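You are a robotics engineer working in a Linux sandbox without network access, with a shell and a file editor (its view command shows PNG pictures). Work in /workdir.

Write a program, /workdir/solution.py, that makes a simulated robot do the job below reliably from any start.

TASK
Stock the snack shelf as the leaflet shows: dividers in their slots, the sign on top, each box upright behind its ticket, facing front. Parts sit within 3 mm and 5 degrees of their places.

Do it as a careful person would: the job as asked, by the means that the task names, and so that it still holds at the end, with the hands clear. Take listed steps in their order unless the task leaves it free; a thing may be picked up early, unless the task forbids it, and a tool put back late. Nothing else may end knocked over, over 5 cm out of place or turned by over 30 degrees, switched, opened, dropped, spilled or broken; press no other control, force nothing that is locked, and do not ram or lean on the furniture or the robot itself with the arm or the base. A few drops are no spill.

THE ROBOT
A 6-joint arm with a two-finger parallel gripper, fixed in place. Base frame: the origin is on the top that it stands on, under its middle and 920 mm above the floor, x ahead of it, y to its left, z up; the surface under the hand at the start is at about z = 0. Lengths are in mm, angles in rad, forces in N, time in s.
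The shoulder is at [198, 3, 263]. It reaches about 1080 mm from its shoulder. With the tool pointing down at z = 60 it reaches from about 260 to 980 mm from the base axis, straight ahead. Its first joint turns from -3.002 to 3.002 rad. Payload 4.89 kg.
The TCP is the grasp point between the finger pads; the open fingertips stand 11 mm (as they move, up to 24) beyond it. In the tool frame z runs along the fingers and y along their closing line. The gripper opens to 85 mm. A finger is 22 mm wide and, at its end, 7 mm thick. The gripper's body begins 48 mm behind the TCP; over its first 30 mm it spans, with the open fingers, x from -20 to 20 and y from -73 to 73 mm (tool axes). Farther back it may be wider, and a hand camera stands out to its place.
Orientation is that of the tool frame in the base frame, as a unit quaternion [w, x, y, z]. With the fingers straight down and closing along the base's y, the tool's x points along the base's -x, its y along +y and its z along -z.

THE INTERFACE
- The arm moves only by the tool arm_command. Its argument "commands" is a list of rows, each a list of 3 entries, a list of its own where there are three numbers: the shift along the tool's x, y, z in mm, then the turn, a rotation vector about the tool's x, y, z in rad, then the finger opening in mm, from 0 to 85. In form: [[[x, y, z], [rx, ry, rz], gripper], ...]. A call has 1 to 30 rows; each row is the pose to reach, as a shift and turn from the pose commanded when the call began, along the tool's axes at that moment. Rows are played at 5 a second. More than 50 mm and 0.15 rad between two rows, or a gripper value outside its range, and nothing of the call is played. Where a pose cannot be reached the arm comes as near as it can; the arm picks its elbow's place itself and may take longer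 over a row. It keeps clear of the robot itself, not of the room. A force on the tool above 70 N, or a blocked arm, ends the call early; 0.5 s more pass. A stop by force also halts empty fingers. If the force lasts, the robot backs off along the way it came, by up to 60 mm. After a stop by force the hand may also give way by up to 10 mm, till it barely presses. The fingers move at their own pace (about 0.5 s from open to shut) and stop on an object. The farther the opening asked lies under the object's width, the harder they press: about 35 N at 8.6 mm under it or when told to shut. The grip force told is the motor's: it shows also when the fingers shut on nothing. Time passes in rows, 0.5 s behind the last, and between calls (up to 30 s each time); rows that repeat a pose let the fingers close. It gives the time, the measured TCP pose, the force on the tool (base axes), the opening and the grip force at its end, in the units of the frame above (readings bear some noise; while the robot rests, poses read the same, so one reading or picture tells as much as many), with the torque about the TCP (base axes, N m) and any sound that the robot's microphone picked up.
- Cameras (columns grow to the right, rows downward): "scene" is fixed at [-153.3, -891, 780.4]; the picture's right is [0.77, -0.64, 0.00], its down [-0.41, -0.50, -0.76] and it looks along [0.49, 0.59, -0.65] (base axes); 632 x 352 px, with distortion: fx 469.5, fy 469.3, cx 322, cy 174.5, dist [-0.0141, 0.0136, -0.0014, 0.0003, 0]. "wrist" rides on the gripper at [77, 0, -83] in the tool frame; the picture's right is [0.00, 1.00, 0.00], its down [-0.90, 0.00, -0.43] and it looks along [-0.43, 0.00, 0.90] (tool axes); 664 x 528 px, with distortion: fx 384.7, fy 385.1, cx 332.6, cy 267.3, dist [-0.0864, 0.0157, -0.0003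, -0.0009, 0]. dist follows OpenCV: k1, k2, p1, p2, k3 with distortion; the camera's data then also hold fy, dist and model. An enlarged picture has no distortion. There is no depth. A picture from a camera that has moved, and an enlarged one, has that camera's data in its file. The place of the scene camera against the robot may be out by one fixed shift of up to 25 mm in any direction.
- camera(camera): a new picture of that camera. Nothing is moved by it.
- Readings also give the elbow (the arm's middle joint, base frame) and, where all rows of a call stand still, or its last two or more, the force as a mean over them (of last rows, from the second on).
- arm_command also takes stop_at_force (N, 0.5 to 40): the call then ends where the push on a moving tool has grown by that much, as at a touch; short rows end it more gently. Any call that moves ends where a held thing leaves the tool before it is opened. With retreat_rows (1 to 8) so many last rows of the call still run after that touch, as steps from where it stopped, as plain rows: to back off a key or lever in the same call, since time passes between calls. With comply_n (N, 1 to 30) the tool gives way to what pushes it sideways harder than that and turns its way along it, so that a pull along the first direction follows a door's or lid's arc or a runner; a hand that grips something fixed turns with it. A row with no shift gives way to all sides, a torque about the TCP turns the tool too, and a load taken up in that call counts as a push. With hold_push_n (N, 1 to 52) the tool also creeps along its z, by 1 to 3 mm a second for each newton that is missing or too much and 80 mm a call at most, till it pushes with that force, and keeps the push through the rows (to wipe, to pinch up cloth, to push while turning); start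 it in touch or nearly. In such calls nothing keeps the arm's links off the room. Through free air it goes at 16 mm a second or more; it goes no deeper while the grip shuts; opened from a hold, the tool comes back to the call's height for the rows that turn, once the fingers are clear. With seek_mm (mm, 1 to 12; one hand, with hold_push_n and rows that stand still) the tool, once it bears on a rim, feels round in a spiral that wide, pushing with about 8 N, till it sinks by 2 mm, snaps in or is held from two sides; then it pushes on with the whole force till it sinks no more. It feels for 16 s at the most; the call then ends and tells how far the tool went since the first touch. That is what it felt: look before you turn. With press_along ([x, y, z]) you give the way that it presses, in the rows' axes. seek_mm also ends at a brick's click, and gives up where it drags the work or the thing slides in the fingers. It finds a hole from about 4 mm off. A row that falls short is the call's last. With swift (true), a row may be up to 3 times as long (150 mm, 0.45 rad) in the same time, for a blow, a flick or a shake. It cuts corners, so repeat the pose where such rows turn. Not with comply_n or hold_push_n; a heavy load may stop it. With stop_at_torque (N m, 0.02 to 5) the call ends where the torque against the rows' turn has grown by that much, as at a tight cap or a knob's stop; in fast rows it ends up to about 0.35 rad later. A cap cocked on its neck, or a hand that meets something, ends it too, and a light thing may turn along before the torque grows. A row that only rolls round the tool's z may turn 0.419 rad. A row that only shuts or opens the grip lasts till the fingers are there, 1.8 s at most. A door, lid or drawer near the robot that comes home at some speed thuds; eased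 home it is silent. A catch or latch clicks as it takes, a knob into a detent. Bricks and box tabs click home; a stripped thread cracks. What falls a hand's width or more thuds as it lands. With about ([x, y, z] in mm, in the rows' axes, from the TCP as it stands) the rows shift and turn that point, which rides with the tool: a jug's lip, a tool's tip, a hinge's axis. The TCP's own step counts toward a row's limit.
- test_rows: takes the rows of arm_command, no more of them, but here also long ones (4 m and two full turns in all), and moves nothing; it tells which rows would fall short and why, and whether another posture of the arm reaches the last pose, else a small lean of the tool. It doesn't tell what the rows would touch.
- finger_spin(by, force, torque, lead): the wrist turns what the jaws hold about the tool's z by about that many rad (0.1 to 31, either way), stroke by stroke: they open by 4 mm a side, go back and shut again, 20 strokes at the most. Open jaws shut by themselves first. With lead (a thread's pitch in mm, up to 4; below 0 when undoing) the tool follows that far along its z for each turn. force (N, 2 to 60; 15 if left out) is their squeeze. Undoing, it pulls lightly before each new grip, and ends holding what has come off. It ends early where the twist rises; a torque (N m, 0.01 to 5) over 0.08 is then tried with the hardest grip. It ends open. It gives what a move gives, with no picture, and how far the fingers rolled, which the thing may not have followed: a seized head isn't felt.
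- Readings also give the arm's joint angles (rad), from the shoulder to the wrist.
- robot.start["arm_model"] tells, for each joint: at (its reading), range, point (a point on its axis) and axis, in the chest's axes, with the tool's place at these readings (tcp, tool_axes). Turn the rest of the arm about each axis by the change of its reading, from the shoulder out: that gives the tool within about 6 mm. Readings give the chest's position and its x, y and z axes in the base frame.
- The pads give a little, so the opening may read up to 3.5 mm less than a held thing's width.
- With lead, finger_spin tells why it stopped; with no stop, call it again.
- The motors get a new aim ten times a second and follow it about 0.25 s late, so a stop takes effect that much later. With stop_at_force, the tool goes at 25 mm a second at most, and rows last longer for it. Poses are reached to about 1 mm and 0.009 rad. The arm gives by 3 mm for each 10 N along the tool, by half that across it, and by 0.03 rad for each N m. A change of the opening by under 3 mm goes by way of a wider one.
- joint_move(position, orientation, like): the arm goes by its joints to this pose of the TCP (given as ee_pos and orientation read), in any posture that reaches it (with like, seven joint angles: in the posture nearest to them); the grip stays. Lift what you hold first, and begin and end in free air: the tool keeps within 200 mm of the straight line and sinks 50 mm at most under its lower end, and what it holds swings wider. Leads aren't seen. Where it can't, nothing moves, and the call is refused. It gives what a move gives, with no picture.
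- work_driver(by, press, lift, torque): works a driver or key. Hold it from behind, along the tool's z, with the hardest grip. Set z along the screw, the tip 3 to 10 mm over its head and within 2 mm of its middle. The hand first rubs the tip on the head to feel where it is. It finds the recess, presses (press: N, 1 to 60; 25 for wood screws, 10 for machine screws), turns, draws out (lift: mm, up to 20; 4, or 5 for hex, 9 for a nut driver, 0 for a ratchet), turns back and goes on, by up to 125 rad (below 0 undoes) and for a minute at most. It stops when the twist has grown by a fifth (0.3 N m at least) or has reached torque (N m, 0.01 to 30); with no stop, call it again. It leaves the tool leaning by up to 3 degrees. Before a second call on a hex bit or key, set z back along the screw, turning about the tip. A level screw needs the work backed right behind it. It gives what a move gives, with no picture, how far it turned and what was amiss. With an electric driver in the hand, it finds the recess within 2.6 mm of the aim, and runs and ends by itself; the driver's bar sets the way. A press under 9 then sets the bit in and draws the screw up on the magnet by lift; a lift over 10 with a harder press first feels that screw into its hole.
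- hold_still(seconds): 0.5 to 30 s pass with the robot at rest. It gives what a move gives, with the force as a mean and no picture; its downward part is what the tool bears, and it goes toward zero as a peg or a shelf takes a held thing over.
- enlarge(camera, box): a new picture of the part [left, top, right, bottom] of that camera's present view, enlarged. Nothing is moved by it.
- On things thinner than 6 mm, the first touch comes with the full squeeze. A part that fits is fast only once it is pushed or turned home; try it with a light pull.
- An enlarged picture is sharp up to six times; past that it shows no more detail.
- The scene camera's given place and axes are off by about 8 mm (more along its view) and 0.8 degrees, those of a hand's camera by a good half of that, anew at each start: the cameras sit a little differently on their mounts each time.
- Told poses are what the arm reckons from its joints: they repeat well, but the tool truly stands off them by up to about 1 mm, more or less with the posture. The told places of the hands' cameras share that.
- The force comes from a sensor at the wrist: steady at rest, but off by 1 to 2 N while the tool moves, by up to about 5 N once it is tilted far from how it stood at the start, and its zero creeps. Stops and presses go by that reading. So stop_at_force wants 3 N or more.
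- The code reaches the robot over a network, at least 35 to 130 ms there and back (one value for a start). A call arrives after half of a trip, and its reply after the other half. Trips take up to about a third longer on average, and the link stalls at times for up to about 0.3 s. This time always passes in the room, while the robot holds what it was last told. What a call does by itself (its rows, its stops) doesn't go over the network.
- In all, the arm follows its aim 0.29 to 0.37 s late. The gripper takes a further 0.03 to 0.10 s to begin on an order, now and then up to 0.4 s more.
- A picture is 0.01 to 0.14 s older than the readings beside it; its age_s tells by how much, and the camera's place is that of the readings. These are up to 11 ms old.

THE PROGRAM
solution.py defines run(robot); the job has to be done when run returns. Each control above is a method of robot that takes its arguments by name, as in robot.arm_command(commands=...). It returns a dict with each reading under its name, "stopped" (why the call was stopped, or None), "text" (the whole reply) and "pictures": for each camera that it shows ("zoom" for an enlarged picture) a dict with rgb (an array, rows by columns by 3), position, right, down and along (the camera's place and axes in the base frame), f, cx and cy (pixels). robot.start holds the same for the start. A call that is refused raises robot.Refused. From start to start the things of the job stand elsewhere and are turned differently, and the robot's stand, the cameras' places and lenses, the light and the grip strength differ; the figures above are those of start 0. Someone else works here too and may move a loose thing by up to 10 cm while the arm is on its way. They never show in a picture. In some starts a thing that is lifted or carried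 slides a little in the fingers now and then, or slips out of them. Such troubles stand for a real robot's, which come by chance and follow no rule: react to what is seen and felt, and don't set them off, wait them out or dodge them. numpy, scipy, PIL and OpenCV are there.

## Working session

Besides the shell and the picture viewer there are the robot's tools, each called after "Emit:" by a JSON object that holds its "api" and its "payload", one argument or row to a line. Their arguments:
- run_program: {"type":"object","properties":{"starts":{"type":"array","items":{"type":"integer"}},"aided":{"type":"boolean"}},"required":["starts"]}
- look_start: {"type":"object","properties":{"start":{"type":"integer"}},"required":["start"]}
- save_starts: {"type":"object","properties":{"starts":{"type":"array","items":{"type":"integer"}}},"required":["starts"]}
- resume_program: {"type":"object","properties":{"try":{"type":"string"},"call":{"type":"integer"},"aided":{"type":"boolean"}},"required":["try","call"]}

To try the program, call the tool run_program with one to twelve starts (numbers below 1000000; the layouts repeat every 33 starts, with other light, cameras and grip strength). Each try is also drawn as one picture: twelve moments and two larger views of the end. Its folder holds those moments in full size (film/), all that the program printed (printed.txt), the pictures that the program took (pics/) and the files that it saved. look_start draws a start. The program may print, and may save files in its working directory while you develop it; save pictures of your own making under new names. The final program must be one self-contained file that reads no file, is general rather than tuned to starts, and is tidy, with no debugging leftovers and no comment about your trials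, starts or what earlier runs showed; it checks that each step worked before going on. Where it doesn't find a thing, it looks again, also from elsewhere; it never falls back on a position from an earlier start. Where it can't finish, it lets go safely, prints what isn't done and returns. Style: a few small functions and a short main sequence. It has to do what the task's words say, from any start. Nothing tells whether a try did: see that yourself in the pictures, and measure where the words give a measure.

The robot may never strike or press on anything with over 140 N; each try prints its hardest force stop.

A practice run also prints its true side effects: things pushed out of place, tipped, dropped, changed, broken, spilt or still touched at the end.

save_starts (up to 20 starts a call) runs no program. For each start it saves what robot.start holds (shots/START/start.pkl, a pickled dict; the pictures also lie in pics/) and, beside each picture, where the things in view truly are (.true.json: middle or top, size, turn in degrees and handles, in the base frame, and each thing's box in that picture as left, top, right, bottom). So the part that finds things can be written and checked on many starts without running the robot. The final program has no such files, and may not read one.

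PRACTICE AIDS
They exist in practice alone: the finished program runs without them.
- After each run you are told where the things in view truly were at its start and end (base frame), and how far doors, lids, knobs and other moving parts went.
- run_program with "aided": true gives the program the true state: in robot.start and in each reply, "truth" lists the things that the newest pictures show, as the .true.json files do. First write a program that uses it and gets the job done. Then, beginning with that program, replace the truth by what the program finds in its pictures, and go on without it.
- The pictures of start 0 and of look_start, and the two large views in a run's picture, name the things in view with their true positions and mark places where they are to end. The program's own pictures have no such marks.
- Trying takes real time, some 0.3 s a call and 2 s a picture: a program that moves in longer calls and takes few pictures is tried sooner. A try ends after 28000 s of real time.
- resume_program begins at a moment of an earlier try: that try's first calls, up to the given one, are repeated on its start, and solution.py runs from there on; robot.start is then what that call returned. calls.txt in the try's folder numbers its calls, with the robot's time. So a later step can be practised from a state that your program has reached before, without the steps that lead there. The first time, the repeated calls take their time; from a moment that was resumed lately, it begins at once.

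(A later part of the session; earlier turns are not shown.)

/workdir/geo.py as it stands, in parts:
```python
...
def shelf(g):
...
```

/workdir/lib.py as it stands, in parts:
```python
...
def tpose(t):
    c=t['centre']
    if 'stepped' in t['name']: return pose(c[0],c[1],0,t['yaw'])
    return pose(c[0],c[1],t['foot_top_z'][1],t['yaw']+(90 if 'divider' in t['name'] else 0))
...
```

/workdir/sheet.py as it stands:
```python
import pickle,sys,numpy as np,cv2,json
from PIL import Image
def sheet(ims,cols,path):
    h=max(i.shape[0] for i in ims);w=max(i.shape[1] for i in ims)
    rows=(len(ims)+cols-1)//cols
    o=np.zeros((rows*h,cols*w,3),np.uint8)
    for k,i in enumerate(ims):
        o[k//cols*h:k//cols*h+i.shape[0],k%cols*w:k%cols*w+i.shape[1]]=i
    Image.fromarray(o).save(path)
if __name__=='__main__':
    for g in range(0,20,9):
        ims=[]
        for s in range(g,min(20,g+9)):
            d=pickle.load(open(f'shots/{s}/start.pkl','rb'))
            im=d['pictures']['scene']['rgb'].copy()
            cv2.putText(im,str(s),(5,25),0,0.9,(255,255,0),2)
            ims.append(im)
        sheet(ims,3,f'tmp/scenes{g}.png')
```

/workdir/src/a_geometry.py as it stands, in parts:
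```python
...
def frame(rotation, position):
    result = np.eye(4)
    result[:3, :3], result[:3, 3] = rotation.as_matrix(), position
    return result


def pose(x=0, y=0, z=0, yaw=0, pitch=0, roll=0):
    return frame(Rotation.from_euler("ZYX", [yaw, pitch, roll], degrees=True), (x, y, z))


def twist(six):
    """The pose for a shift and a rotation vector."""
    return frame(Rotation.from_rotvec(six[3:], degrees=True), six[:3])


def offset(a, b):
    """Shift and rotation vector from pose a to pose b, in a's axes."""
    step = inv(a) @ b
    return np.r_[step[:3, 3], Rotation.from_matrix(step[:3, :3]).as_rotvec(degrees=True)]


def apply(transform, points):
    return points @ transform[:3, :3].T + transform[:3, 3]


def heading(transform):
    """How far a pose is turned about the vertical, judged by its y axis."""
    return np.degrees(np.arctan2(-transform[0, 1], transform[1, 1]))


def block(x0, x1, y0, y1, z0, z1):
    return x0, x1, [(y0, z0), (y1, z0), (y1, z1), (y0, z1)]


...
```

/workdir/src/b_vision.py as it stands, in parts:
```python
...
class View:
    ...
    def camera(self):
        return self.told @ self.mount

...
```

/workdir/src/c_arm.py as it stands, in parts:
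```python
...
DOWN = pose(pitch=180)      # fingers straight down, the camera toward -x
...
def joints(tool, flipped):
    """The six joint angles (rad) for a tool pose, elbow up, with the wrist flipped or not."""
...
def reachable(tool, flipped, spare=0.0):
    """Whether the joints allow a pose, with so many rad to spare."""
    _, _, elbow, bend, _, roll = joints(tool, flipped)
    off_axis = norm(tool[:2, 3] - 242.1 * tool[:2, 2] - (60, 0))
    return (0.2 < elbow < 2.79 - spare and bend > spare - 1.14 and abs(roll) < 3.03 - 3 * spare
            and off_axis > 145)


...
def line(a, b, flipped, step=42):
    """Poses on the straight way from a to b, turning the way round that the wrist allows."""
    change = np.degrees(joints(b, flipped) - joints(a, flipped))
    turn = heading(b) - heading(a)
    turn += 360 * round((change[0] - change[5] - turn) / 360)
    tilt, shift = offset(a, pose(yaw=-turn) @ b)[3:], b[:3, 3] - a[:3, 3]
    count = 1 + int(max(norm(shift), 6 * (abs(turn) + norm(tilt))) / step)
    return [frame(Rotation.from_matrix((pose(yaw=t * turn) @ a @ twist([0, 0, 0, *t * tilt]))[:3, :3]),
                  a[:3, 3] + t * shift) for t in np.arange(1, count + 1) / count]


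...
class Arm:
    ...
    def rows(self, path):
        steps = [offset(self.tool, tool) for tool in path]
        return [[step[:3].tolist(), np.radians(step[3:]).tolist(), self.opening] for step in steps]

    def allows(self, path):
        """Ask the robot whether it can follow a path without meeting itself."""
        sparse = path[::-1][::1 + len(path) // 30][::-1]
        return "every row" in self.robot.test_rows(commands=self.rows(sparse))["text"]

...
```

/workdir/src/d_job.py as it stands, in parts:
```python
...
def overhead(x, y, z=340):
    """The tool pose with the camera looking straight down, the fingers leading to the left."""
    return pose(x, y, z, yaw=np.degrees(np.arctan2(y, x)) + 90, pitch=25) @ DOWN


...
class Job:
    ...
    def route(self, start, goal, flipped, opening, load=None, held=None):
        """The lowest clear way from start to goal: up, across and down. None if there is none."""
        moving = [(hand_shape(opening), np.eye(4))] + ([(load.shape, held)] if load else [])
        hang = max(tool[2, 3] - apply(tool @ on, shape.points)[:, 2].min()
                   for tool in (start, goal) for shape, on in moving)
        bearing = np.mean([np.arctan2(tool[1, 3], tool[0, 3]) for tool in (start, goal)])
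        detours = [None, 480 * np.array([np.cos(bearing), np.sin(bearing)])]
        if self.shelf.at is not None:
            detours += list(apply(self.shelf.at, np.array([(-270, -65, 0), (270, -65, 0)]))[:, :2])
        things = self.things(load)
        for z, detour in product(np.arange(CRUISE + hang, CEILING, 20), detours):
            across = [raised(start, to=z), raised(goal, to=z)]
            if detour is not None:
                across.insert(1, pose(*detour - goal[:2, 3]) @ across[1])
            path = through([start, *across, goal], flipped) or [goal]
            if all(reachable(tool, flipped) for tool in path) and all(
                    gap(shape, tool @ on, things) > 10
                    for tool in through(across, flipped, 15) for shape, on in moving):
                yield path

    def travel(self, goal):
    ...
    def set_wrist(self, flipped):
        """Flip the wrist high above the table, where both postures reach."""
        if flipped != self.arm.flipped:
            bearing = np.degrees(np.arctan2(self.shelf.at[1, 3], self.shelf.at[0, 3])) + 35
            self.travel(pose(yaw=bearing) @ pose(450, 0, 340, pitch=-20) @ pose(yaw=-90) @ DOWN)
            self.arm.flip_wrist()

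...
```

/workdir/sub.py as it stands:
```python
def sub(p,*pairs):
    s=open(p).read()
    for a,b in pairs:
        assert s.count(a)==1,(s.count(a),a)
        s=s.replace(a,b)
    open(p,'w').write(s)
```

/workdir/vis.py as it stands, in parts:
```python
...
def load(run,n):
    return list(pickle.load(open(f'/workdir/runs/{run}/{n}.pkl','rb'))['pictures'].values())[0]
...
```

```bash
cd /workdir && cat lib.py data.py && head -30 runs/010_start4/log.txt && cat > t6.py <<'E'
from lib import *
import pickle
np.set_printoptions(precision=2, suppress=True, linewidth=200)
shelf_at, parts = pickle.load(open('tmp/world4.pkl','rb'))
print(shelf_at)
facing = shelf_at @ pose(yaw=90 if shelf_at[:2, 1] @ shelf_at[:2, 3] > 0 else -90)
print(facing)
b=np.radians(90)
start=overhead(470*np.cos(b),470*np.sin(b))
print('start',joints(start,False))
for x, y, z, yaw, pitch in [(30, 40, 250, -90, 0), (70, 100, 250, 0, 20),(70, -100, 250, 0, 20), (30, -40, 250, 90, 0)]:
    T=facing @ pose(x, y, z, yaw, pitch) @ DOWN
    print(T[:3,3], T[:3,2], joints(T,False), reachable(T,False))
E
python t6.py; ls runs | tail -20; ls runs/009_start4 | head -30
```

```text
import glob,time
exec(''.join(open(f).read() for f in sorted(glob.glob('/workdir/src/[a-d]_*.py'))))
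from sheet import sheet
from data import *
def toolof(o): return frame(Rotation.from_quat(o['orientation'],scalar_first=True),o['ee_pos'])
def mkview(d,mount):
    o=d['state'];return View(list(d['pictures'].values())[0],toolof(o),o['width'],mount)
def draw(view,items,mask=True,sc=1):
    im=view.rgb.copy()
    if mask: im[view.free<.5]=im[view.free<.5]*0.6+(0,0,90)
    im=cv2.resize(im.clip(0,255).astype(np.uint8),None,fx=sc,fy=sc,interpolation=cv2.INTER_CUBIC)
    for sh,T in items:
        P=apply(T,sh.points);P=P[view.shows(P,sh.faces(T))]
        for u in (view.project(P)+.5)*sc-.5: cv2.circle(im,(int(u[0]*16),int(u[1]*16)),12,(255,0,255),-1,cv2.LINE_AA,4)
    return im[::-1,::-1].copy()
def tpose(t):
    c=t['centre']
    if 'stepped' in t['name']: return pose(c[0],c[1],0,t['yaw'])
    return pose(c[0],c[1],t['foot_top_z'][1],t['yaw']+(90 if 'divider' in t['name'] else 0))
np.set_printoptions(precision=2,suppress=True,linewidth=170)
import pickle,glob,numpy as np
STARTS=[0,1,2,5,9,11,14,25,26,27,28,30]
def pk(run,n): return pickle.load(open(f'/workdir/runs/{run}/{n}.pkl','rb'))
def survey(s): return [pk(f'009_start{s}',f'r{a:03d}') for a in range(20,221,20)]
def calib(s): return [pk(f'009_start{s}',f'c{a}') for a in range(4)]
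def truth(s):
    T={}
    for d in survey(s)+calib(s):
        for t in d['truth']:
            if 'centre' in t: T[(t['name'],)+tuple(np.round(np.array(t['centre'][:2])))]=t
    return list(T.values())
   #2 arm_c n=16 t=4 [160.6, -441.9, 340.5] F [0.4, -0.7, -0.2] w 85.2 0.0  
   #3 view 1
   #5 arm_c n=5 t=6 [302.6, -359.2, 339.2] F [0.2, -0.9, 0.3] w 85.2 0.1  
   #6 view 2
   #8 arm_c n=5 t=8 [407.3, -234.9, 339.8] F [0.0, -0.9, 0.4] w 85.2 0.1  
   #9 view 3
   #11 arm_c n=5 t=10 [462.2, -82.1, 340.2] F [0.8, -0.5, 0.7] w 85.2 0.0  
   #12 view 4
   #14 arm_c n=5 t=11 [463.1, 81.6, 340.7] F [1.0, -0.3, 0.3] w 85.2 0.1  
   #15 view 5
   #17 arm_c n=5 t=13 [406.9, 235.0, 339.7] F [1.5, -1.5, 0.7] w 85.2 0.0  
   #18 view 6
   #20 arm_c n=5 t=15 [301.7, 359.5, 339.5] F [1.0, -0.5, 0.7] w 85.2 0.0  
   #21 view 7
   #23 arm_c n=5 t=17 [161.1, 441.5, 340.0] F [1.1, -0.4, 0.6] w 85.2 0.0  
   #24 view 8
   #26 arm_c n=5 t=19 [-0.2, 470.7, 339.9] F [0.3, -1.2, 0.1] w 85.2 0.1  
   #27 view 9
   #28 test: would fall short: row 10, 11, 12, 13, 14, 15, 16, 17, 18, 19, 20, 21, 22 (row 10: the arm would meet the robot's body; short by 16.0 mm and 0.14 rad; another posture of the arm reaches the last pose)
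   #29 test: would fall short: row 15, 16, 17, 18, 19, 20, 21, 22, 23, 24, 25, 26 (row 15: joint 6 at its end (1 is at the shoulder); short by 8.0 mm and 2.182 rad; another posture of the arm reaches the last pose)
   #30 test: would fall short: row 15, 16, 17, 18, 19, 20, 21, 22, 23, 24, 25 (row 15: the arm would meet the robot's body; short by 7.0 mm and 2.775 rad; another posture of the arm reaches the last pose)
   #31 test: would fall short: row 6, 7, 8, 9, 10, 11, 12, 13, 14, 15, 16, 17, 18, 19, 20, 21, 22, 23, 24, 25, 26 (row 6: the arm would meet the robot's body; short by 12.0 mm and 0.07 rad; another posture of the arm reaches the last pose)
   #32 test: would fall short: row 10, 11, 12, 13, 14, 15, 16, 17, 18, 19, 20, 21, 22 (row 10: the arm would meet the robot's body; short by 16.0 mm and 0.14 rad; another posture of the arm reaches the last pose)
   #33 test: would fall short: row 15, 16, 17, 18, 19, 20, 21, 22, 23, 24, 25, 26 (row 15: joint 6 at its end (1 is at the shoulder); short by 8.0 mm and 2.182 rad; another posture of the arm reaches the last pose)
   #34 test: would fall short: row 15, 16, 17, 18, 19, 20, 21, 22, 23, 24, 25 (row 15: the arm would meet the robot's body; short by 7.0 mm and 2.775 rad; another posture of the arm reaches the last pose)
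   #35 test: would fall short: row 6, 7, 8, 9, 10, 11, 12, 13, 14, 15, 16, 17, 18, 19, 20, 21, 22, 23, 24, 25, 26 (row 6: the arm would meet the robot's body; short by 12.0 mm and 0.07 rad; another posture of the arm reaches the last pose)
Traceback (most recent call last):
  File "solution.py", line 912, in run
    try: _run(_Robot(robot))
         ~~~~^^^^^^^^^^^^^^^
002_start1
004_start4
005_start4
006_start4
007_start4
008_start4
009_start0
009_start1
009_start11
009_start14
009_start2
009_start25
009_start26
009_start27
009_start28
009_start30
009_start5
009_start9
010_start4Traceback (most recent call last):
  File "/workdir/t6.py", line 4, in <module>
    shelf_at, parts = pickle.load(open('tmp/world4.pkl','rb'))
                                  ~~~~^^^^^^^^^^^^^^^^^^^^^^^
FileNotFoundError: [Errno 2] No such file or directory: 'tmp/world4.pkl'
ls: cannot access 'runs/009_start4': No such file or directory
```

```bash
cd /workdir && ls tmp | head -50; cat t4.py; cat > t6.py <<'E'
from lib import *
import pickle
d=pickle.load(open('runs/010_start4/v009.pkl','rb'))
print(d['state']['joint angles'], d['state']['ee_pos'])
T=[t for n in range(1,10) for t in pickle.load(open('runs/010_start4/v%03d.pkl'%n,'rb'))['truth'] if 'stepped' in t['name']][0]
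print(T)
shelf_at=tpose(T)
facing = shelf_at @ pose(yaw=90 if shelf_at[:2, 1] @ shelf_at[:2, 3] > 0 else -90)
print(facing)
b=np.radians(90)
start=overhead(470*np.cos(b),470*np.sin(b))
print('start',joints(start,False))
for x, y, z, yaw, pitch in [(30, 40, 250, -90, 0), (70, 100, 250, 0, 20),(70, -100, 250, 0, 20), (30, -40, 250, 90, 0)]:
    T=facing @ pose(x, y, z, yaw, pitch) @ DOWN
    print(T[:3,3], T[:3,2], joints(T,False), reachable(T,False))
E
python t6.py
```

```text
a.png
b.png
c.png
cal.pkl
cal4.pkl
o1
o2
scenes0.png
scenes18.png
scenes9.png
world0.pkl
world1.pkl
world11.pkl
world14.pkl
world2.pkl
world25.pkl
world26.pkl
world27.pkl
world28.pkl
world30.pkl
world5.pkl
world9.pkl
x.npy
from lib import *
import pickle,sys
cal=pickle.load(open('tmp/cal.pkl','rb'));W={}
class R: pass
for s in eval(sys.argv[1]):
    mount,S=cal[s];D=survey(s);V=[mkview(d,mount) for d in D[1:10]];TT=truth(s)
    r=R();r.start=D[0]['state'];job=Job(r);job.shelf.at=S;t0=time.time()
    job.spot(job.parts,V,(300,0),750);out=[]
    for p in job.parts:
        key='divider' if 'divider' in p.name else p.name[:3]
        tr=[tpose(t) for t in TT if key in t['name'] and 'yaw' in t]
        if p.at is None: out.append(key[:3]+':NONE');continue
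        e=min((offset(a,p.at) for a in tr),key=lambda e:norm(e[:2])) if tr else None
        out.append(key[:3]+(':(%d,%d,%d)'%(*p.at[:2,3],heading(p.at)) if e is None or norm(e[:2])>3 else ':%.1f/%.0f'%(norm(e[:2]),e[5]%180 if key=='divider' and abs(e[5])>90 else e[5])))
    print(s,'%.0fs'%(time.time()-t0),*out,flush=True)
    pickle.dump((S,[p.at for p in job.parts]),open(f'tmp/world{s}.pkl','wb'))
[1.63, 0.021, 0.0, 1.876, 1.866, 2.005, -1.506] [-0.2, 470.7, 339.9]
{'name': 'stepped snack shelf', 'centre': [342.0, 27.0, 56.0], 'size': [406.0, 153.0, 112.0], 'yaw': -93.0, 'tilt': 0, 'foot_top_z': [0.0, 112.0]}
[[  1.     0.05   0.   342.  ]
 [ -0.05   1.     0.    27.  ]
 [  0.     0.     1.     0.  ]
 [  0.     0.     0.     1.  ]]
start [ 1.63  0.02  1.88  1.87  2.01 -1.5 ]
[374.05  65.38 250.  ] [-0. -0. -1.] [-0.23 -0.4   2.4   2.    1.57  1.4 ] True
[417.14 123.2  250.  ] [-0.34  0.02 -0.94] [-0.03 -0.02  2.06  1.69  1.56  0.02] True
[406.67 -76.53 250.  ] [-0.34  0.02 -0.94] [-0.5  -0.07  2.11  1.73  1.72 -0.42] True
[369.87 -14.52 250.  ] [ 0.  0. -1.] [-0.49 -0.44  2.42  1.98  1.57 -2.01] True
```

```bash
cd /workdir && python - <<'E'
from sub import sub
sub('src/c_arm.py',
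('''    """Poses on the straight way from a to b, turning the way round that the wrist allows."""
    change = np.degrees(joints(b, flipped) - joints(a, flipped))
    turn = heading(b) - heading(a)
    turn += 360 * round((change[0] - change[5] - turn) / 360)
    tilt, shift = offset(a, pose(yaw=-turn) @ b)[3:], b[:3, 3] - a[:3, 3]
    count = 1 + int(max(norm(shift), 6 * (abs(turn) + norm(tilt))) / step)
    return [frame(Rotation.from_matrix((pose(yaw=t * turn) @ a @ twist([0, 0, 0, *t * tilt]))[:3, :3]),
                  a[:3, 3] + t * shift) for t in np.arange(1, count + 1) / count]
''','''    """Poses from a to b, on an arc round the base, turning the way that the wrist allows."""
    change = np.degrees(joints(b, flipped) - joints(a, flipped))
    swing, turn = bearing(b) - bearing(a), heading(b) - heading(a)
    turn += 360 * round((change[0] - change[5] - turn) / 360)
    tilt = offset(a, pose(yaw=-turn) @ b)[3:]
    shift = (pose(yaw=-swing) @ b - a)[:3, 3]
    length = np.hypot(norm(shift), np.radians(swing) * max(norm(a[:2, 3]), norm(b[:2, 3])))
    count = 1 + int(max(length, 6 * (abs(turn) + norm(tilt))) / step)
    path = []
    for t in np.arange(1, count + 1) / count:
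        path.append(pose(yaw=t * turn) @ a @ twist([0, 0, 0, *t * tilt]))
        path[-1][:3, 3] = apply(pose(yaw=t * swing), a[:3, 3] + t * shift)
    return path
'''),
('''        steps = [offset(self.tool, tool) for tool in path]
        return [[step[:3].tolist(), np.radians(step[3:]).tolist(), self.opening] for step in steps]
''','''        rows, turn = [], np.zeros(3)
        for step in (offset(self.tool, tool) for tool in path):
            long_way = step[3:] * (1 - 360 / (norm(step[3:]) + 1e-9))
            turn = min(step[3:], long_way, key=lambda one: norm(one - turn))
            rows.append([step[:3].tolist(), np.radians(turn).tolist(), self.opening])
        return rows
'''))
sub('src/a_geometry.py',
('''def block(x0''','''def bearing(transform):
    """The direction in which a pose lies from the robot."""
    return np.degrees(np.arctan2(transform[1, 3], transform[0, 3]))


def block(x0'''))
sub('src/d_job.py',
('''        bearing = np.mean([np.arctan2(tool[1, 3], tool[0, 3]) for tool in (start, goal)])
        detours = [None, 480 * np.array([np.cos(bearing), np.sin(bearing)])]
''','''        detours = [None, (pose(yaw=(bearing(start) + bearing(goal)) / 2) @ pose(480))[:2, 3]]
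'''),
('''            bearing = np.degrees(np.arctan2(self.shelf.at[1, 3], self.shelf.at[0, 3])) + 35
            self.travel(pose(yaw=bearing) @ pose(450, 0, 340, pitch=-20) @ pose(yaw=-90) @ DOWN)
''','''            self.travel(pose(yaw=bearing(self.shelf.at) + 35) @ pose(450, 0, 340, pitch=-20)
                        @ pose(yaw=-90) @ DOWN)
'''),
('''[(30, 40, 250, -90, 0), (70, 100, 250, 0, 20),
                                 (70, -100, 250, 0, 20), (30, -40, 250, 90, 0)]''',
'''[(30, -40, 250, 90, 0), (70, -100, 250, 0, 20),
                                 (70, 100, 250, 0, 20), (30, 40, 250, -90, 0)]'''))
E
./build.sh; cat build.sh
```

```text
928 solution.py
#!/bin/sh
cd /workdir
if [ "$1" = final ]; then cat src/[a-d]_*.py > solution.py; else cat src/[a-d]_*.py src/z_debug.py > solution.py; fi
python3 -m py_compile solution.py && wc -l solution.py
```

Emit:
{"api": "run_program", "payload": {
  "starts": [4],
  "aided": true
}}

```text
start 4: the program ran to its end; ended at 259 s after 144 calls; force stops 0; side effects: none; picture: runs/011_start4/film.png
truly, at the start (base frame, mm): stepped snack shelf middle [342.0, 27.0, 56.0], turned -93.0 degrees; gummy box middle [234.0, 445.0, 34.0], turned -78.0 degrees; shelf divider middle [247.0, 372.0, 30.0], turned -80.0 degrees; mint box middle [326.0, 334.0, 39.0], turned -79.0 degrees; shelf divider middle [252.0, 342.0, 30.0], turned -80.0 degrees; toffee box middle [397.0, 346.0, 37.0], turned -78.0 degrees; shelf divider middle [290.0, -345.0, 30.0], turned -89.0 degrees; fig roll box middle [361.0, -293.0, 41.0], turned -92.0 degrees; shelf divider middle [290.0, -315.0, 30.0], turned -89.0 degrees; almond box middle [364.0, -407.0, 38.0], turned -88.0 degrees; pretzel box middle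 [378.0, 458.0, 54.0], turned -81.0 degrees; shelf divider middle [257.0, 313.0, 30.0], turned -80.0 degrees; wafer box middle [307.0, 446.0, 52.0], turned -83.0 degrees; shelf divider middle [262.0, 283.0, 30.0], turned -80.0 degrees; cocoa box middle [436.0, -405.0, 56.0], turned -87.0 degrees; shelf divider middle [289.0, -285.0, 30.0], turned -89.0 degrees
truly, at the end (base frame, mm): stepped snack shelf middle [342.0, 27.0, 56.0], turned -93.0 degrees; gummy box middle [234.0, 445.0, 34.0], turned -78.0 degrees; shelf divider middle [247.0, 372.0, 30.0], turned -80.0 degrees; mint box middle [326.0, 334.0, 39.0], turned -79.0 degrees; shelf divider middle [252.0, 342.0, 30.0], turned -80.0 degrees; toffee box middle [397.0, 346.0, 37.0], turned -78.0 degrees; shelf divider middle [368.0, 130.0, 90.0], turned 87.0 degrees; fig roll box middle [361.0, -292.0, 41.0], turned -92.0 degrees; shelf divider middle [364.0, 55.0, 90.0], turned 87.0 degrees; almond box middle [364.0, -406.0, 38.0], turned -88.0 degrees; pretzel box middle [378.0, 458.0, 54.0], turned -81.0 degrees; shelf divider middle [357.0, -88.0, 90.0], turned 87.0 degrees; wafer box middle [307.0, 446.0, 52.0], turned -83.0 degrees; shelf divider middle [230.0, 117.0, 7.0], turned 43.0 degrees; cocoa box middle [436.0, -405.0, 56.0], turned -87.0 degrees; shelf divider middle [295.0, 168.0, 34.0], turned 87.0 degrees
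front divider 2: stopped in row 9: the held thing left the tool; the commanded pose is now the measured one
Not done: ['front divider 2', 'front divider 3', 'front divider 4', 'sign', 'pretzels', 'wafers', 'cocoa', 'oats', 'cheese bites', 'gummies', 'mints', 'toffee', 'fig rolls', 'almonds']
```

```bash
cd /workdir && sed -n '19,$p' runs/011_start4/log.txt | cut -c1-260
```

```text
   #29 arm_c n=20 t=28 [373.7, -11.5, 250.1] F [-0.7, -0.2, -0.8] w 85.2 0.1  
   #30 view 10
   #32 arm_c n=17 t=32 [410.1, -73.0, 249.4] F [-0.3, -0.6, 0.4] w 85.2 0.0  
   #33 view 11
   #35 arm_c n=6 t=34 [420.3, 126.1, 250.6] F [-0.6, -1.0, -0.4] w 85.2 0.1  
   #36 view 12
   #38 arm_c n=17 t=39 [377.2, 67.8, 249.8] F [-0.5, -1.1, -0.3] w 85.2 0.0  
   #39 view 13
     fit find_shelf [ 0.  0. -0.  0.  0. -0.] support 0.82 (342.5 27.5 -0.0 | -93.0)
  shelf (342.5 27.5 -0.0 | -93.0) mount [ 1.2  1.5 -2.   0.   0.1 -0.3]
  spot back divider 1(290.8 -344.8 55.9 | -179.2) back divider 2(290.0 -315.3 56.0 | -179.2) back divider 3(288.9 -255.1 55.8 | -178.2) back divider 4(257.2 313.7 55.7 | -168.9) front divider 1(289.4 -285.2 55.9 | -178.7) front divider 2(262.1 284.1 55.7 | -16
== back divider 1 (290.8 -344.8 55.9 | -179.2) real 103 cpu 40
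  plan flip False lean 0 pick [ 0.   0.  -7.4  0.   0.   0. ] at (290.8 -344.8 55.9 | -179.2)
   #41 arm_c n=14 t=72 [290.7, -344.8, 145.9] F [-0.8, -1.4, 0.3] w 60.0 0.0  
   #42 view 14
     fit sightings [ 0.6 -0.4 -0.   0.  -0.  -3.4] support 0.89 (291.4 -345.1 55.9 | 2.1)
     fit sightings [-2.6  1.9  0.  -0.  -0.   1.7] support 0.23 (277.8 -359.9 55.9 | 111.4)
   #43 arm_c n=4 t=74 [291.8, -345.1, 102.7] F [-0.2, -1.4, -0.1] w 18.0 0.1  
   #44 arm_c n=9 t=77 [291.7, -345.5, 64.1] F [-0.4, -0.9, -0.2] w 18.0 0.0  
   #45 arm_c n=3 t=78 [291.6, -345.3, 63.3] F [-0.1, -1.0, 0.4] w 4.1 27.1  
   #46 arm_c n=5 t=80 [291.6, -345.2, 93.5] F [-0.1, -0.2, -0.7] w 4.1 27.1  
   #48 arm_c n=24 t=86 [396.5, 58.5, 198.4] F [0.1, -1.1, 0.4] w 4.1 27.0  
   #49 arm_c n=6 t=88 [368.2, 129.9, 163.3] F [-0.4, -0.7, -0.6] w 4.1 27.4  
   #50 view 15
     fit check_hold [-0.   0.6  0.7  0.  -0.1 -0. ] support 0.87 (368.3 130.5 156.6 | -3.4)
     fit track_shelf [-0.  -0.3 -0.1  0.  -0.   0. ] support 0.77 (342.2 27.5 -0.1 | -93.0)
   #51 arm_c n=2 t=89 [368.5, 129.8, 163.3] F [-0.3, -1.3, -1.2] w 4.1 27.1  
   #52 arm_c n=20 t=92 [367.0, 129.6, 126.6] F [-1.1, -1.6, 0.6] w 4.1 27.2 stopped in row 16: the force on the tool changed by as much as was asked; the commanded pose now lies on the row's line, as far along as the tool got 
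   #53 arm_c n=3 t=94 [367.0, 129.6, 126.6] F [-0.2, -1.7, 0.0] w 13.9 0.2  
   #54 arm_c n=5 t=96 [367.8, 129.8, 156.6] F [-0.3, -0.4, -0.1] w 13.9 0.0  
   #55 arm_c n=2 t=97 [367.6, 129.1, 196.4] F [0.1, -0.9, -0.9] w 13.9 0.0  
   #56 arm_c n=3 t=99 [367.6, 129.1, 196.4] F [0.0, -1.0, -0.5] w 60.9 0.1  
   #57 view 16
     fit verify [ 0.2  0.1  0.4 -0.5  0.  -0.4] support 0.89 (368.3 130.3 116.4 | -3.4)
== back divider 2 (290.0 -315.3 56.0 | -179.2) real 178 cpu 41
  plan flip False lean 0 pick [ 0.   0.  -7.4  0.   0.   0. ] at (290.0 -315.3 56.0 | -179.2)
   #59 arm_c n=24 t=105 [316.1, -285.8, 150.0] F [0.7, -1.3, -0.7] w 60.9 0.0  
   #60 arm_c n=3 t=106 [289.7, -315.2, 146.0] F [0.7, -0.8, 0.1] w 60.9 0.0  
   #61 view 17
     fit sightings [ 0.3  0.1 -0.   0.  -0.   1. ] support 0.86 (290.4 -315.2 56.0 | 1.8)
     fit sightings [-0.6  0.6  0.   0.  -0.   7. ] support 0.29 (301.3 -303.0 56.0 | 26.7)
   #62 arm_c n=4 t=108 [290.7, -315.5, 103.6] F [-0.1, -0.9, 0.0] w 17.7 0.1  
   #63 arm_c n=10 t=110 [290.8, -314.5, 62.8] F [-0.4, -1.1, 0.2] w 17.7 0.1  
   #64 arm_c n=3 t=112 [290.8, -314.6, 62.8] F [0.2, -1.9, -0.7] w 4.1 27.3  
   #65 arm_c n=5 t=114 [290.9, -314.9, 93.3] F [1.1, -1.0, -0.6] w 4.1 27.3  
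   #67 arm_c n=24 t=119 [380.1, -14.2, 196.5] F [0.1, -1.6, -0.9] w 4.1 26.6  
   #68 arm_c n=7 t=121 [363.4, 56.2, 164.1] F [0.5, -0.9, -1.0] w 4.1 27.6  
   #69 view 18
     fit check_hold [ 1.   0.7  2.7  0.  -0.9 -0. ] support 0.83 (364.4 56.9 159.5 | -2.9)
     fit track_shelf [-0.1 -0.1 -0.   0.  -0.   0. ] support 0.78 (342.4 27.6 -0.0 | -93.0)
   #70 arm_c n=2 t=122 [364.1, 55.0, 163.8] F [0.3, -1.3, -0.1] w 4.1 27.2  
   #71 arm_c n=22 t=127 [363.6, 55.2, 122.6] F [-0.4, -1.2, 0.4] w 4.1 27.4 stopped in row 19: the force on the tool changed by as much as was asked; the commanded pose now lies on the row's line, as far along as the tool got 
   #72 arm_c n=3 t=128 [363.6, 55.2, 122.6] F [0.0, -1.0, -0.2] w 13.9 0.0  
   #73 arm_c n=5 t=130 [363.1, 55.3, 152.2] F [-0.1, -0.4, -1.0] w 13.9 0.0  
   #74 arm_c n=2 t=131 [364.0, 54.8, 192.8] F [0.1, -1.4, -0.2] w 13.9 0.1  
   #75 arm_c n=3 t=133 [363.9, 54.8, 192.7] F [0.2, -0.4, -0.2] w 60.0 0.1  
   #76 view 19
     fit verify [-0.2  0.4  0.7 -0.4  0.1 -0.1] support 0.89 (364.1 56.1 116.7 | -3.1)
== back divider 3 (288.9 -255.1 55.8 | -178.2) real 230 cpu 42
  plan flip False lean 0 pick [ 0.   0.  -7.4  0.   0.   0. ] at (288.9 -255.1 55.8 | -178.2)
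   #78 arm_c n=24 t=139 [303.0, -234.2, 149.6] F [0.5, -0.9, 0.0] w 60.0 0.0  
   #79 arm_c n=3 t=140 [288.8, -255.1, 146.3] F [0.0, -1.3, -0.7] w 60.0 0.1  
   #80 view 20
     fit sightings [ 0.3  0.3 -0.   0.  -0.  -0.1] support 0.82 (289.1 -254.8 55.8 | 1.7)
     fit sightings [ 4.  -2.6 -0.   0.  -0.   7.5] support 0.29 (305.6 -266.2 55.8 | 33.0)
   #81 arm_c n=4 t=142 [289.3, -254.5, 102.9] F [-0.1, -0.5, 0.9] w 17.7 0.1  
   #82 arm_c n=9 t=144 [289.4, -254.7, 63.6] F [0.5, -1.2, 0.8] w 17.7 0.0  
   #83 arm_c n=3 t=146 [289.4, -254.7, 63.6] F [-0.1, -1.4, 0.8] w 4.1 27.4  
   #84 arm_c n=5 t=147 [288.8, -255.5, 93.3] F [-0.5, -2.1, -0.7] w 4.1 26.8  
   #86 arm_c n=24 t=153 [358.9, -70.0, 196.6] F [0.4, -1.1, -0.5] w 4.1 27.2  
   #87 arm_c n=7 t=155 [359.8, -24.8, 163.8] F [-0.1, -1.2, -0.1] w 4.1 26.9  
   #88 view 21
     fit check_hold [ 0.7  0.8  1.9  0.  -0.6 -0. ] support 0.86 (360.5 -24.0 158.3 | -2.9)
     fit track_shelf [-0.  -0.3 -0.   0.   0.   0. ] support 0.76 (342.2 27.5 -0.0 | -93.0)
   #89 arm_c n=2 t=156 [359.3, -25.4, 163.8] F [0.5, -1.6, -0.4] w 4.1 27.0  
   #90 arm_c n=21 t=160 [359.7, -25.3, 123.5] F [-0.3, -1.3, -0.1] w 4.1 27.2 stopped in row 17: the force on the tool changed by as much as was asked; the commanded pose now lies on the row's line, as far along as the tool got 
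   #91 arm_c n=3 t=162 [359.7, -25.3, 123.5] F [0.0, -0.9, -0.6] w 13.9 0.0  
   #92 arm_c n=5 t=164 [359.3, -25.3, 153.8] F [-0.3, -0.6, -0.6] w 13.9 0.0  
   #93 arm_c n=2 t=165 [359.2, -25.4, 193.8] F [0.4, -1.3, -0.1] w 13.9 0.0  
   #94 arm_c n=3 t=166 [359.3, -25.4, 193.8] F [0.6, -1.3, -0.1] w 60.4 0.1  
   #95 view 22
     fit verify [-0.1  1.1  0.4  1.5  0.1  2.5] support 0.69 (360.1 -23.7 116.4 | -0.5)
== back divider 4 (257.2 313.7 55.7 | -168.9) real 277 cpu 43
  plan flip False lean 0 pick [ 0.   0.  -7.4  0.   0.   0. ] at (257.2 313.7 55.7 | -168.9)
   #97 arm_c n=24 t=172 [291.3, 271.5, 153.3] F [0.4, -1.2, 0.4] w 60.4 0.0  
   #98 arm_c n=5 t=174 [257.5, 312.9, 145.8] F [0.0, -1.9, -0.3] w 60.4 0.0  
   #99 view 23
     fit sightings [ 2.3  0.4  0.  -0.  -0.  -1.7] support 0.74 (257.9 313.1 55.7 | 9.4)
     fit sightings [-2.9  1.6  0.  -0.   0.  -0.8] support 0.36 (244.1 298.5 55.7 | 100.2)
   #100 arm_c n=4 t=176 [257.7, 313.1, 103.7] F [-0.6, -1.7, 0.2] w 18.9 0.1  
   #101 arm_c n=10 t=179 [257.9, 313.2, 62.9] F [0.9, -0.8, 0.2] w 18.9 0.0  
   #102 arm_c n=3 t=180 [258.0, 313.2, 63.0] F [-0.5, -1.3, 0.1] w 4.1 27.0  
   #103 arm_c n=5 t=182 [257.6, 313.1, 92.9] F [0.1, -0.7, 0.0] w 4.1 27.3  
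   #105 arm_c n=24 t=188 [375.1, 14.7, 196.3] F [0.1, -0.2, -0.4] w 4.1 27.4  
   #106 arm_c n=9 t=190 [357.3, -87.6, 162.6] F [-0.2, -1.0, 0.7] w 4.1 26.9  
   #107 view 24
     fit check_hold [ 1.   0.6  2.5  0.  -0.8 -0. ] support 0.85 (358.2 -87.0 157.7 | -2.9)
     fit track_shelf [-0.1 -0.3 -0.   0.   0.   0. ] support 0.77 (342.2 27.6 -0.0 | -92.9)
   #108 arm_c n=2 t=191 [355.7, -87.9, 162.5] F [-0.4, -0.9, 0.1] w 4.1 26.7  
   #109 arm_c n=20 t=195 [356.0, -87.8, 123.3] F [0.3, -1.3, -0.6] w 4.1 27.6 stopped in row 16: the force on the tool changed by as much as was asked; the commanded pose now lies on the row's line, as far along as the tool got 
   #110 arm_c n=3 t=197 [355.9, -87.7, 123.2] F [0.4, -1.3, -0.4] w 13.9 0.1  
   #111 arm_c n=4 t=198 [356.0, -87.6, 153.2] F [0.3, -1.0, -0.9] w 13.9 0.1  
   #112 arm_c n=2 t=200 [355.8, -87.9, 193.3] F [0.3, -1.5, 0.0] w 13.9 0.0  
   #113 arm_c n=3 t=201 [355.8, -87.9, 193.3] F [0.1, -1.1, -0.4] w 60.4 0.1  
   #114 view 25
     fit verify [-0.2 -0.1  0.2 -0.1  0.1 -0.1] support 0.91 (356.7 -87.3 116.2 | -3.1)
== front divider 1 (289.4 -285.2 55.9 | -178.7) real 322 cpu 44
  plan flip False lean 0 pick [ 0.   0.  -7.4  0.   0.   0. ] at (289.4 -285.2 55.9 | -178.7)
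   #116 arm_c n=24 t=207 [297.8, -270.7, 148.3] F [0.0, -1.0, 0.5] w 60.4 0.0  
   #117 arm_c n=3 t=208 [289.8, -285.6, 145.9] F [0.0, -0.9, -0.4] w 60.4 0.1  
   #118 view 26
     fit sightings [ 1.   0.1 -0.   0.  -0.   0.4] support 0.86 (290.4 -285.1 55.9 | 1.6)
   #119 arm_c n=4 t=210 [290.2, -284.7, 103.6] F [0.0, -1.2, 0.0] w 17.7 0.0  
   #120 arm_c n=10 t=213 [290.6, -285.2, 63.2] F [-0.2, -0.6, 0.4] w 17.7 0.1  
   #121 arm_c n=3 t=214 [290.6, -285.2, 63.2] F [0.1, -0.5, 0.1] w 4.1 27.7  
   #122 arm_c n=5 t=216 [290.9, -285.2, 93.6] F [-0.1, -0.9, -0.7] w 4.1 27.1  
   #124 arm_c n=24 t=222 [340.3, 93.4, 197.0] F [-0.3, -0.9, -0.8] w 4.1 27.0  
   #125 arm_c n=9 t=224 [294.7, 168.3, 108.0] F [0.1, -0.7, 0.0] w 4.1 26.7  
   #126 view 27
     fit check_hold [ 1.1  0.6  3.3  0.  -0.6 -0. ] support 0.86 (295.8 168.8 103.9 | -3.0)
     fit track_shelf [-0.1 -0.3 -0.1  0.   0.  -0. ] support 0.72 (342.2 27.7 -0.1 | -93.0)
   #127 arm_c n=2 t=225 [293.5, 167.5, 107.8] F [0.0, -0.7, -0.3] w 4.1 26.8  
   #128 arm_c n=22 t=229 [293.7, 167.9, 67.0] F [-0.2, -1.8, -0.2] w 4.1 27.0 stopped in row 17: the force on the tool changed by as much as was asked; the commanded pose now lies on the row's line, as far along as the tool got 
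   #129 arm_c n=3 t=231 [293.7, 167.9, 67.0] F [-0.3, -1.0, -0.2] w 13.9 0.0  
   #130 arm_c n=5 t=233 [293.5, 167.9, 97.0] F [-0.2, -1.9, -0.2] w 13.9 0.2  
   #131 arm_c n=2 t=234 [293.7, 168.1, 137.1] F [0.4, -0.4, 0.5] w 13.9 0.1  
   #132 arm_c n=3 t=235 [293.7, 168.1, 137.0] F [0.2, -0.3, 0.2] w 60.4 0.1  
   #133 view 28
     fit verify [ 0.1  0.5  0.3  0.1 -0.   0.3] support 0.89 (295.0 168.5 60.2 | -2.7)
== front divider 2 (262.1 284.1 55.7 | -169.0) real 363 cpu 44
  plan flip False lean 0 pick [-4.2  0.  -7.   0.  10.   0. ] at (262.1 284.1 55.7 | -169.0)
   #135 arm_c n=24 t=241 [270.5, 257.0, 143.6] F [0.7, -2.1, -0.3] w 60.4 0.0  
   #136 arm_c n=8 t=243 [257.7, 283.0, 145.9] F [0.1, -1.0, -0.7] w 60.4 0.1  
   #137 view 29
     fit sightings [-1.4 -0.4 -0.   0.   0.  -1. ] support 0.72 (262.3 283.4 55.7 | 10.0)
     fit sightings [ 2.2  0.  -0.  -0.   0.   6.2] support 0.24 (276.1 273.0 55.7 | 31.4)
   #138 arm_c n=4 t=245 [258.5, 282.6, 102.9] F [0.2, -1.6, -0.1] w 18.4 0.0  
   #139 arm_c n=10 t=248 [258.6, 282.2, 62.9] F [-0.1, -1.4, -0.2] w 18.4 0.0  
   #140 arm_c n=3 t=249 [258.6, 282.2, 63.0] F [0.4, -0.9, -0.9] w 4.1 26.6  
   #141 arm_c n=5 t=251 [258.5, 281.9, 93.0] F [0.5, -0.9, -1.0] w 1.5 23.8  
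   #143 arm_c n=24 t=257 [297.7, 129.0, 176.6] F [-0.1, -0.7, 0.6] w 1.5 24.0  
   #144 arm_c n=10 t=259 [295.1, 84.7, 176.0] F [0.1, -1.5, -0.8] w 0.0 22.9 stopped in row 9: the held thing left the tool; the commanded pose is now the measured one 
!! TROUBLE front divider 2 stopped in row 9: the held thing left the tool; the commanded pose is now the measured one
END real 390 cpu 45
```

View /workdir/runs/011_start4/film.png

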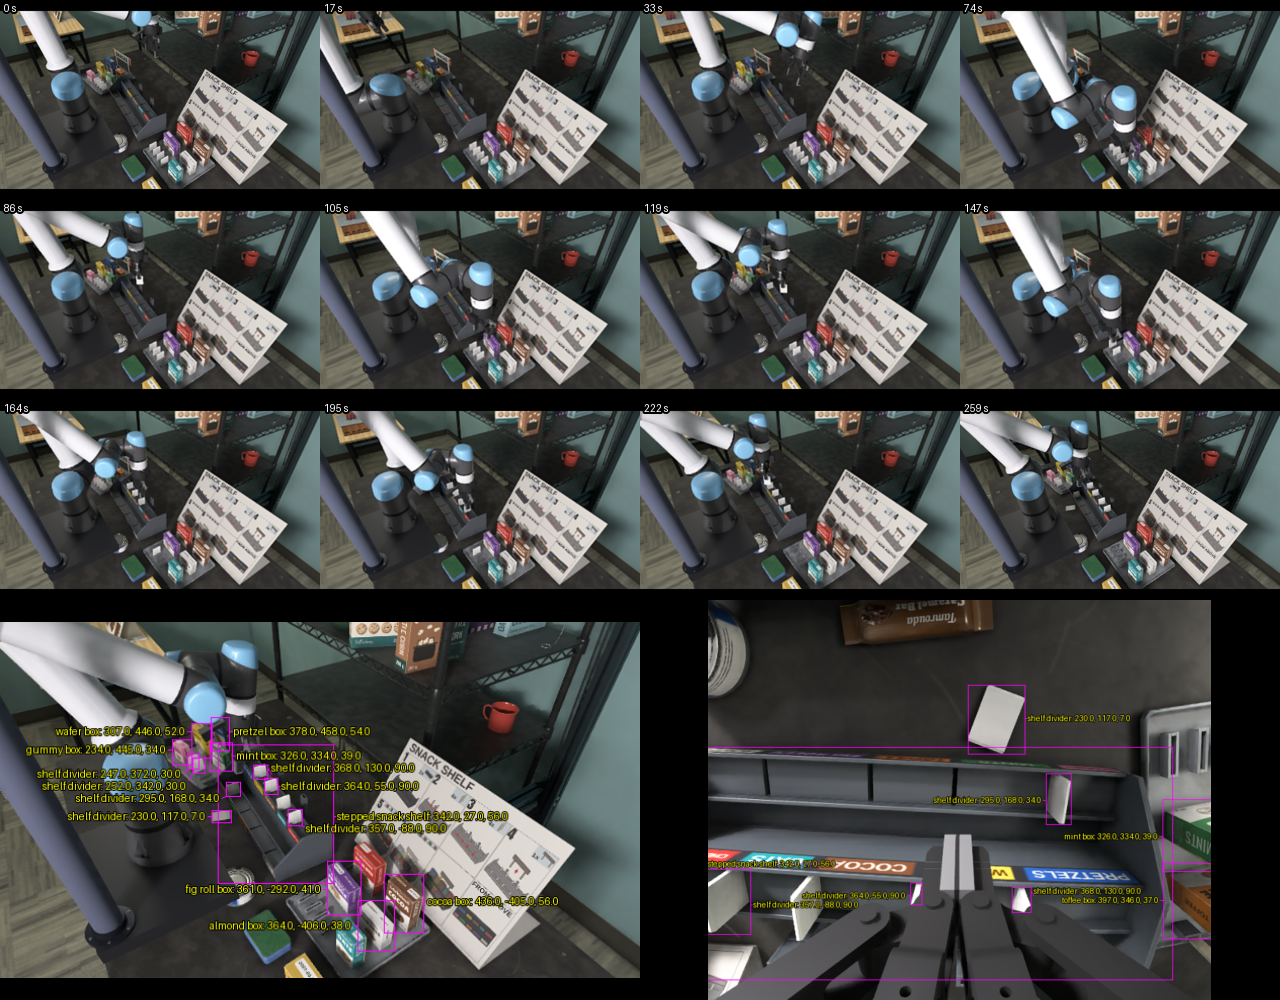

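```bash
cd /workdir; for d in runs/009_start*; do stat -c '%y %n' $d/film.png; done | sort; tail -8 runs/011_start4/calls.txt | cut -c1-250; cp solution.py tmp/sol_011.py; cat > solution.py <<'E'
import numpy as np, cv2
def run(robot):
    print(robot.start["text"])
    for i in range(3):
        r = robot.camera(camera="wrist")
        cv2.imwrite("w%d.png" % i, r["pictures"]["wrist"]["rgb"][..., ::-1])
        if i == 0:
            z = robot.enlarge(camera="scene", box=[170, 80, 270, 180])
            cv2.imwrite("z.png", z["pictures"]["zoom"]["rgb"][..., ::-1])
        print([ (t["centre"], t["yaw"], t.get("tilt")) for t in r["truth"] if "divider" in t["name"]])
        r = robot.hold_still(seconds=4)
        print(r["text"])
E
```

```text
1970-01-01 00:00:00.000000000 +0000 runs/009_start0/film.png
1970-01-01 00:00:00.000000000 +0000 runs/009_start1/film.png
1970-01-01 00:00:00.000000000 +0000 runs/009_start11/film.png
1970-01-01 00:00:00.000000000 +0000 runs/009_start14/film.png
1970-01-01 00:00:00.000000000 +0000 runs/009_start2/film.png
1970-01-01 00:00:00.000000000 +0000 runs/009_start25/film.png
1970-01-01 00:00:00.000000000 +0000 runs/009_start26/film.png
1970-01-01 00:00:00.000000000 +0000 runs/009_start27/film.png
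1970-01-01 00:00:00.000000000 +0000 runs/009_start28/film.png
1970-01-01 00:00:00.000000000 +0000 runs/009_start30/film.png
1970-01-01 00:00:00.000000000 +0000 runs/009_start5/film.png
1970-01-01 00:00:00.000000000 +0000 runs/009_start9/film.png
137 243.3 s camera
138 245.1 s arm_command
139 247.8 s arm_command
140 249.4 s arm_command
141 251.1 s arm_command
142 251.3 s test_rows
143 256.8 s arm_command
144 259.0 s arm_command
```

Emit:
{"api": "resume_program", "payload": {
  "try": "011_start4",
  "call": 141,
  "aided": true
}}

```text
start 4: the program ran to its end; ended at 265 s after 7 calls; force stops 0; side effects: divider is still touched; picture: runs/012_start4/film.png
truly, at the start (base frame, mm): stepped snack shelf middle [342.0, 27.0, 56.0], turned -93.0 degrees; gummy box middle [234.0, 445.0, 34.0], turned -78.0 degrees; shelf divider middle [247.0, 372.0, 30.0], turned -80.0 degrees; mint box middle [326.0, 334.0, 39.0], turned -79.0 degrees; shelf divider middle [252.0, 342.0, 30.0], turned -80.0 degrees; toffee box middle [397.0, 346.0, 37.0], turned -78.0 degrees; shelf divider middle [290.0, -345.0, 30.0], turned -89.0 degrees; fig roll box middle [361.0, -293.0, 41.0], turned -92.0 degrees; shelf divider middle [290.0, -315.0, 30.0], turned -89.0 degrees; almond box middle [364.0, -407.0, 38.0], turned -88.0 degrees; pretzel box middle [378.0, 458.0, 54.0], turned -81.0 degrees; shelf divider middle [257.0, 313.0, 30.0], turned -80.0 degrees; wafer box middle [307.0, 446.0, 52.0], turned -83.0 degrees; shelf divider middle [262.0, 283.0, 30.0], turned -80.0 degrees; cocoa box middle [436.0, -405.0, 56.0], turned -87.0 degrees; shelf divider middle [289.0, -285.0, 30.0], turned -89.0 degrees
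truly, at the end (base frame, mm): stepped snack shelf middle [342.0, 27.0, 56.0], turned -93.0 degrees; gummy box middle [234.0, 445.0, 34.0], turned -78.0 degrees; shelf divider middle [247.0, 372.0, 30.0], turned -80.0 degrees; mint box middle [326.0, 334.0, 39.0], turned -79.0 degrees; shelf divider middle [252.0, 342.0, 30.0], turned -80.0 degrees; toffee box middle [397.0, 346.0, 37.0], turned -78.0 degrees; shelf divider middle [368.0, 130.0, 90.0], turned 87.0 degrees; fig roll box middle [361.0, -292.0, 41.0], turned -92.0 degrees; shelf divider middle [364.0, 55.0, 90.0], turned 87.0 degrees; almond box middle [364.0, -406.0, 38.0], turned -88.0 degrees; pretzel box middle [378.0, 458.0, 54.0], turned -81.0 degrees; shelf divider middle [357.0, -88.0, 90.0], turned 87.0 degrees; wafer box middle [307.0, 446.0, 52.0], turned -83.0 degrees; shelf divider middle [262.0, 284.0, 43.0], turned -81.0 degrees; cocoa box middle [436.0, -405.0, 56.0], turned -87.0 degrees; shelf divider middle [295.0, 168.0, 34.0], turned 87.0 degrees
clock: 251.1
ee_pos: [258.5, 281.9, 93.0]
orientation: [-0.004, 0.992, 0.086, 0.087]
contact_force: [0.5, -0.9, -1.0]
ft_torque: [0.13, 0.05, 0.02]
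width: 1.5
grasp_force: 23.9
joint angles: [0.62, 0.131, 0.0, 2.662, 2.946, 1.653, -2.698]
elbow: [100.9, 38.0, 684.0]
joints allow a turn about the tool's z of: [5.76, -0.349]
chest position: [-0.3, -0.0, 263.2]
chest axes: [[1.0, 0.0, 0.0], [0.0, 1.0, 0.0], [0.0, 0.0, 1.0]]
[([247.0, 372.0, 30.0], -80.0, 0), ([252.0, 342.0, 30.0], -80.0, 0), ([368.0, 130.0, 90.0], 87.0, 0), ([364.0, 55.0, 90.0], 87.0, 0), ([357.0, -88.0, 90.0], 87.0, 0), ([262.0, 283.0, 43.0], -80.0, 0), ([295.0, 168.0, 34.0], 87.0, 0)]
clock: 255.8
ee_pos: [258.6, 282.0, 93.0]
orientation: [-0.004, 0.992, 0.086, 0.087]
contact_force: [0.4, -1.2, -0.4]
mean force: [0.3, -1.01, -0.78]
ft_torque: [0.16, 0.04, 0.04]
width: 1.5
grasp_force: 24.0
joint angles: [0.62, 0.131, 0.0, 2.662, 2.946, 1.653, -2.698]
elbow: [100.9, 38.0, 684.0]
chest position: [-0.3, -0.0, 263.2]
chest axes: [[1.0, 0.0, 0.0], [0.0, 1.0, 0.0], [0.0, 0.0, 1.0]]
[([247.0, 372.0, 30.0], -80.0, 0), ([252.0, 342.0, 30.0], -80.0, 0), ([368.0, 130.0, 90.0], 87.0, 0), ([364.0, 55.0, 90.0], 87.0, 0), ([357.0, -88.0, 90.0], 87.0, 0), ([262.0, 283.0, 43.0], -80.0, 0), ([295.0, 168.0, 34.0], 87.0, 0)]
clock: 260.4
ee_pos: [258.6, 282.0, 93.0]
orientation: [-0.004, 0.992, 0.086, 0.087]
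contact_force: [0.6, -0.7, -0.8]
mean force: [0.28, -0.83, -0.65]
ft_torque: [0.1, 0.07, 0.02]
width: 1.5
grasp_force: 24.2
joint angles: [0.62, 0.131, 0.0, 2.662, 2.946, 1.653, -2.698]
elbow: [100.9, 38.0, 684.0]
chest position: [-0.3, -0.0, 263.2]
chest axes: [[1.0, 0.0, 0.0], [0.0, 1.0, 0.0], [0.0, 0.0, 1.0]]
[([247.0, 372.0, 30.0], -80.0, 0), ([252.0, 342.0, 30.0], -80.0, 0), ([368.0, 130.0, 90.0], 87.0, 0), ([364.0, 55.0, 90.0], 87.0, 0), ([357.0, -88.0, 90.0], 87.0, 0), ([262.0, 283.0, 43.0], -80.0, 0), ([295.0, 168.0, 34.0], 87.0, 0)]
clock: 265.1
ee_pos: [258.6, 282.0, 93.0]
orientation: [-0.004, 0.992, 0.086, 0.087]
contact_force: [0.4, -1.4, -0.3]
mean force: [0.39, -1.08, -0.44]
ft_torque: [0.21, 0.04, 0.04]
width: 1.5
grasp_force: 24.1
joint angles: [0.62, 0.131, 0.0, 2.662, 2.946, 1.653, -2.698]
elbow: [100.9, 38.0, 684.0]
chest position: [-0.3, -0.0, 263.2]
chest axes: [[1.0, 0.0, 0.0], [0.0, 1.0, 0.0], [0.0, 0.0, 1.0]]
```

```bash
cd /workdir && cp tmp/sol_011.py solution.py && python - <<'E'
from lib import *
import pickle
a=cv2.imread('runs/012_start4/w0.png')[::-1,::-1]; z=cv2.imread('runs/012_start4/z.png')
d=pickle.load(open('runs/011_start4/v027.pkl','rb')); b=cv2.imdecode(d['pic']['png'],1)[::-1,::-1,::-1]
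z=cv2.resize(z,(528,528))
cv2.imwrite('tmp/a.png',np.hstack([a,b,z]))
E
```

```text
(no output)
```

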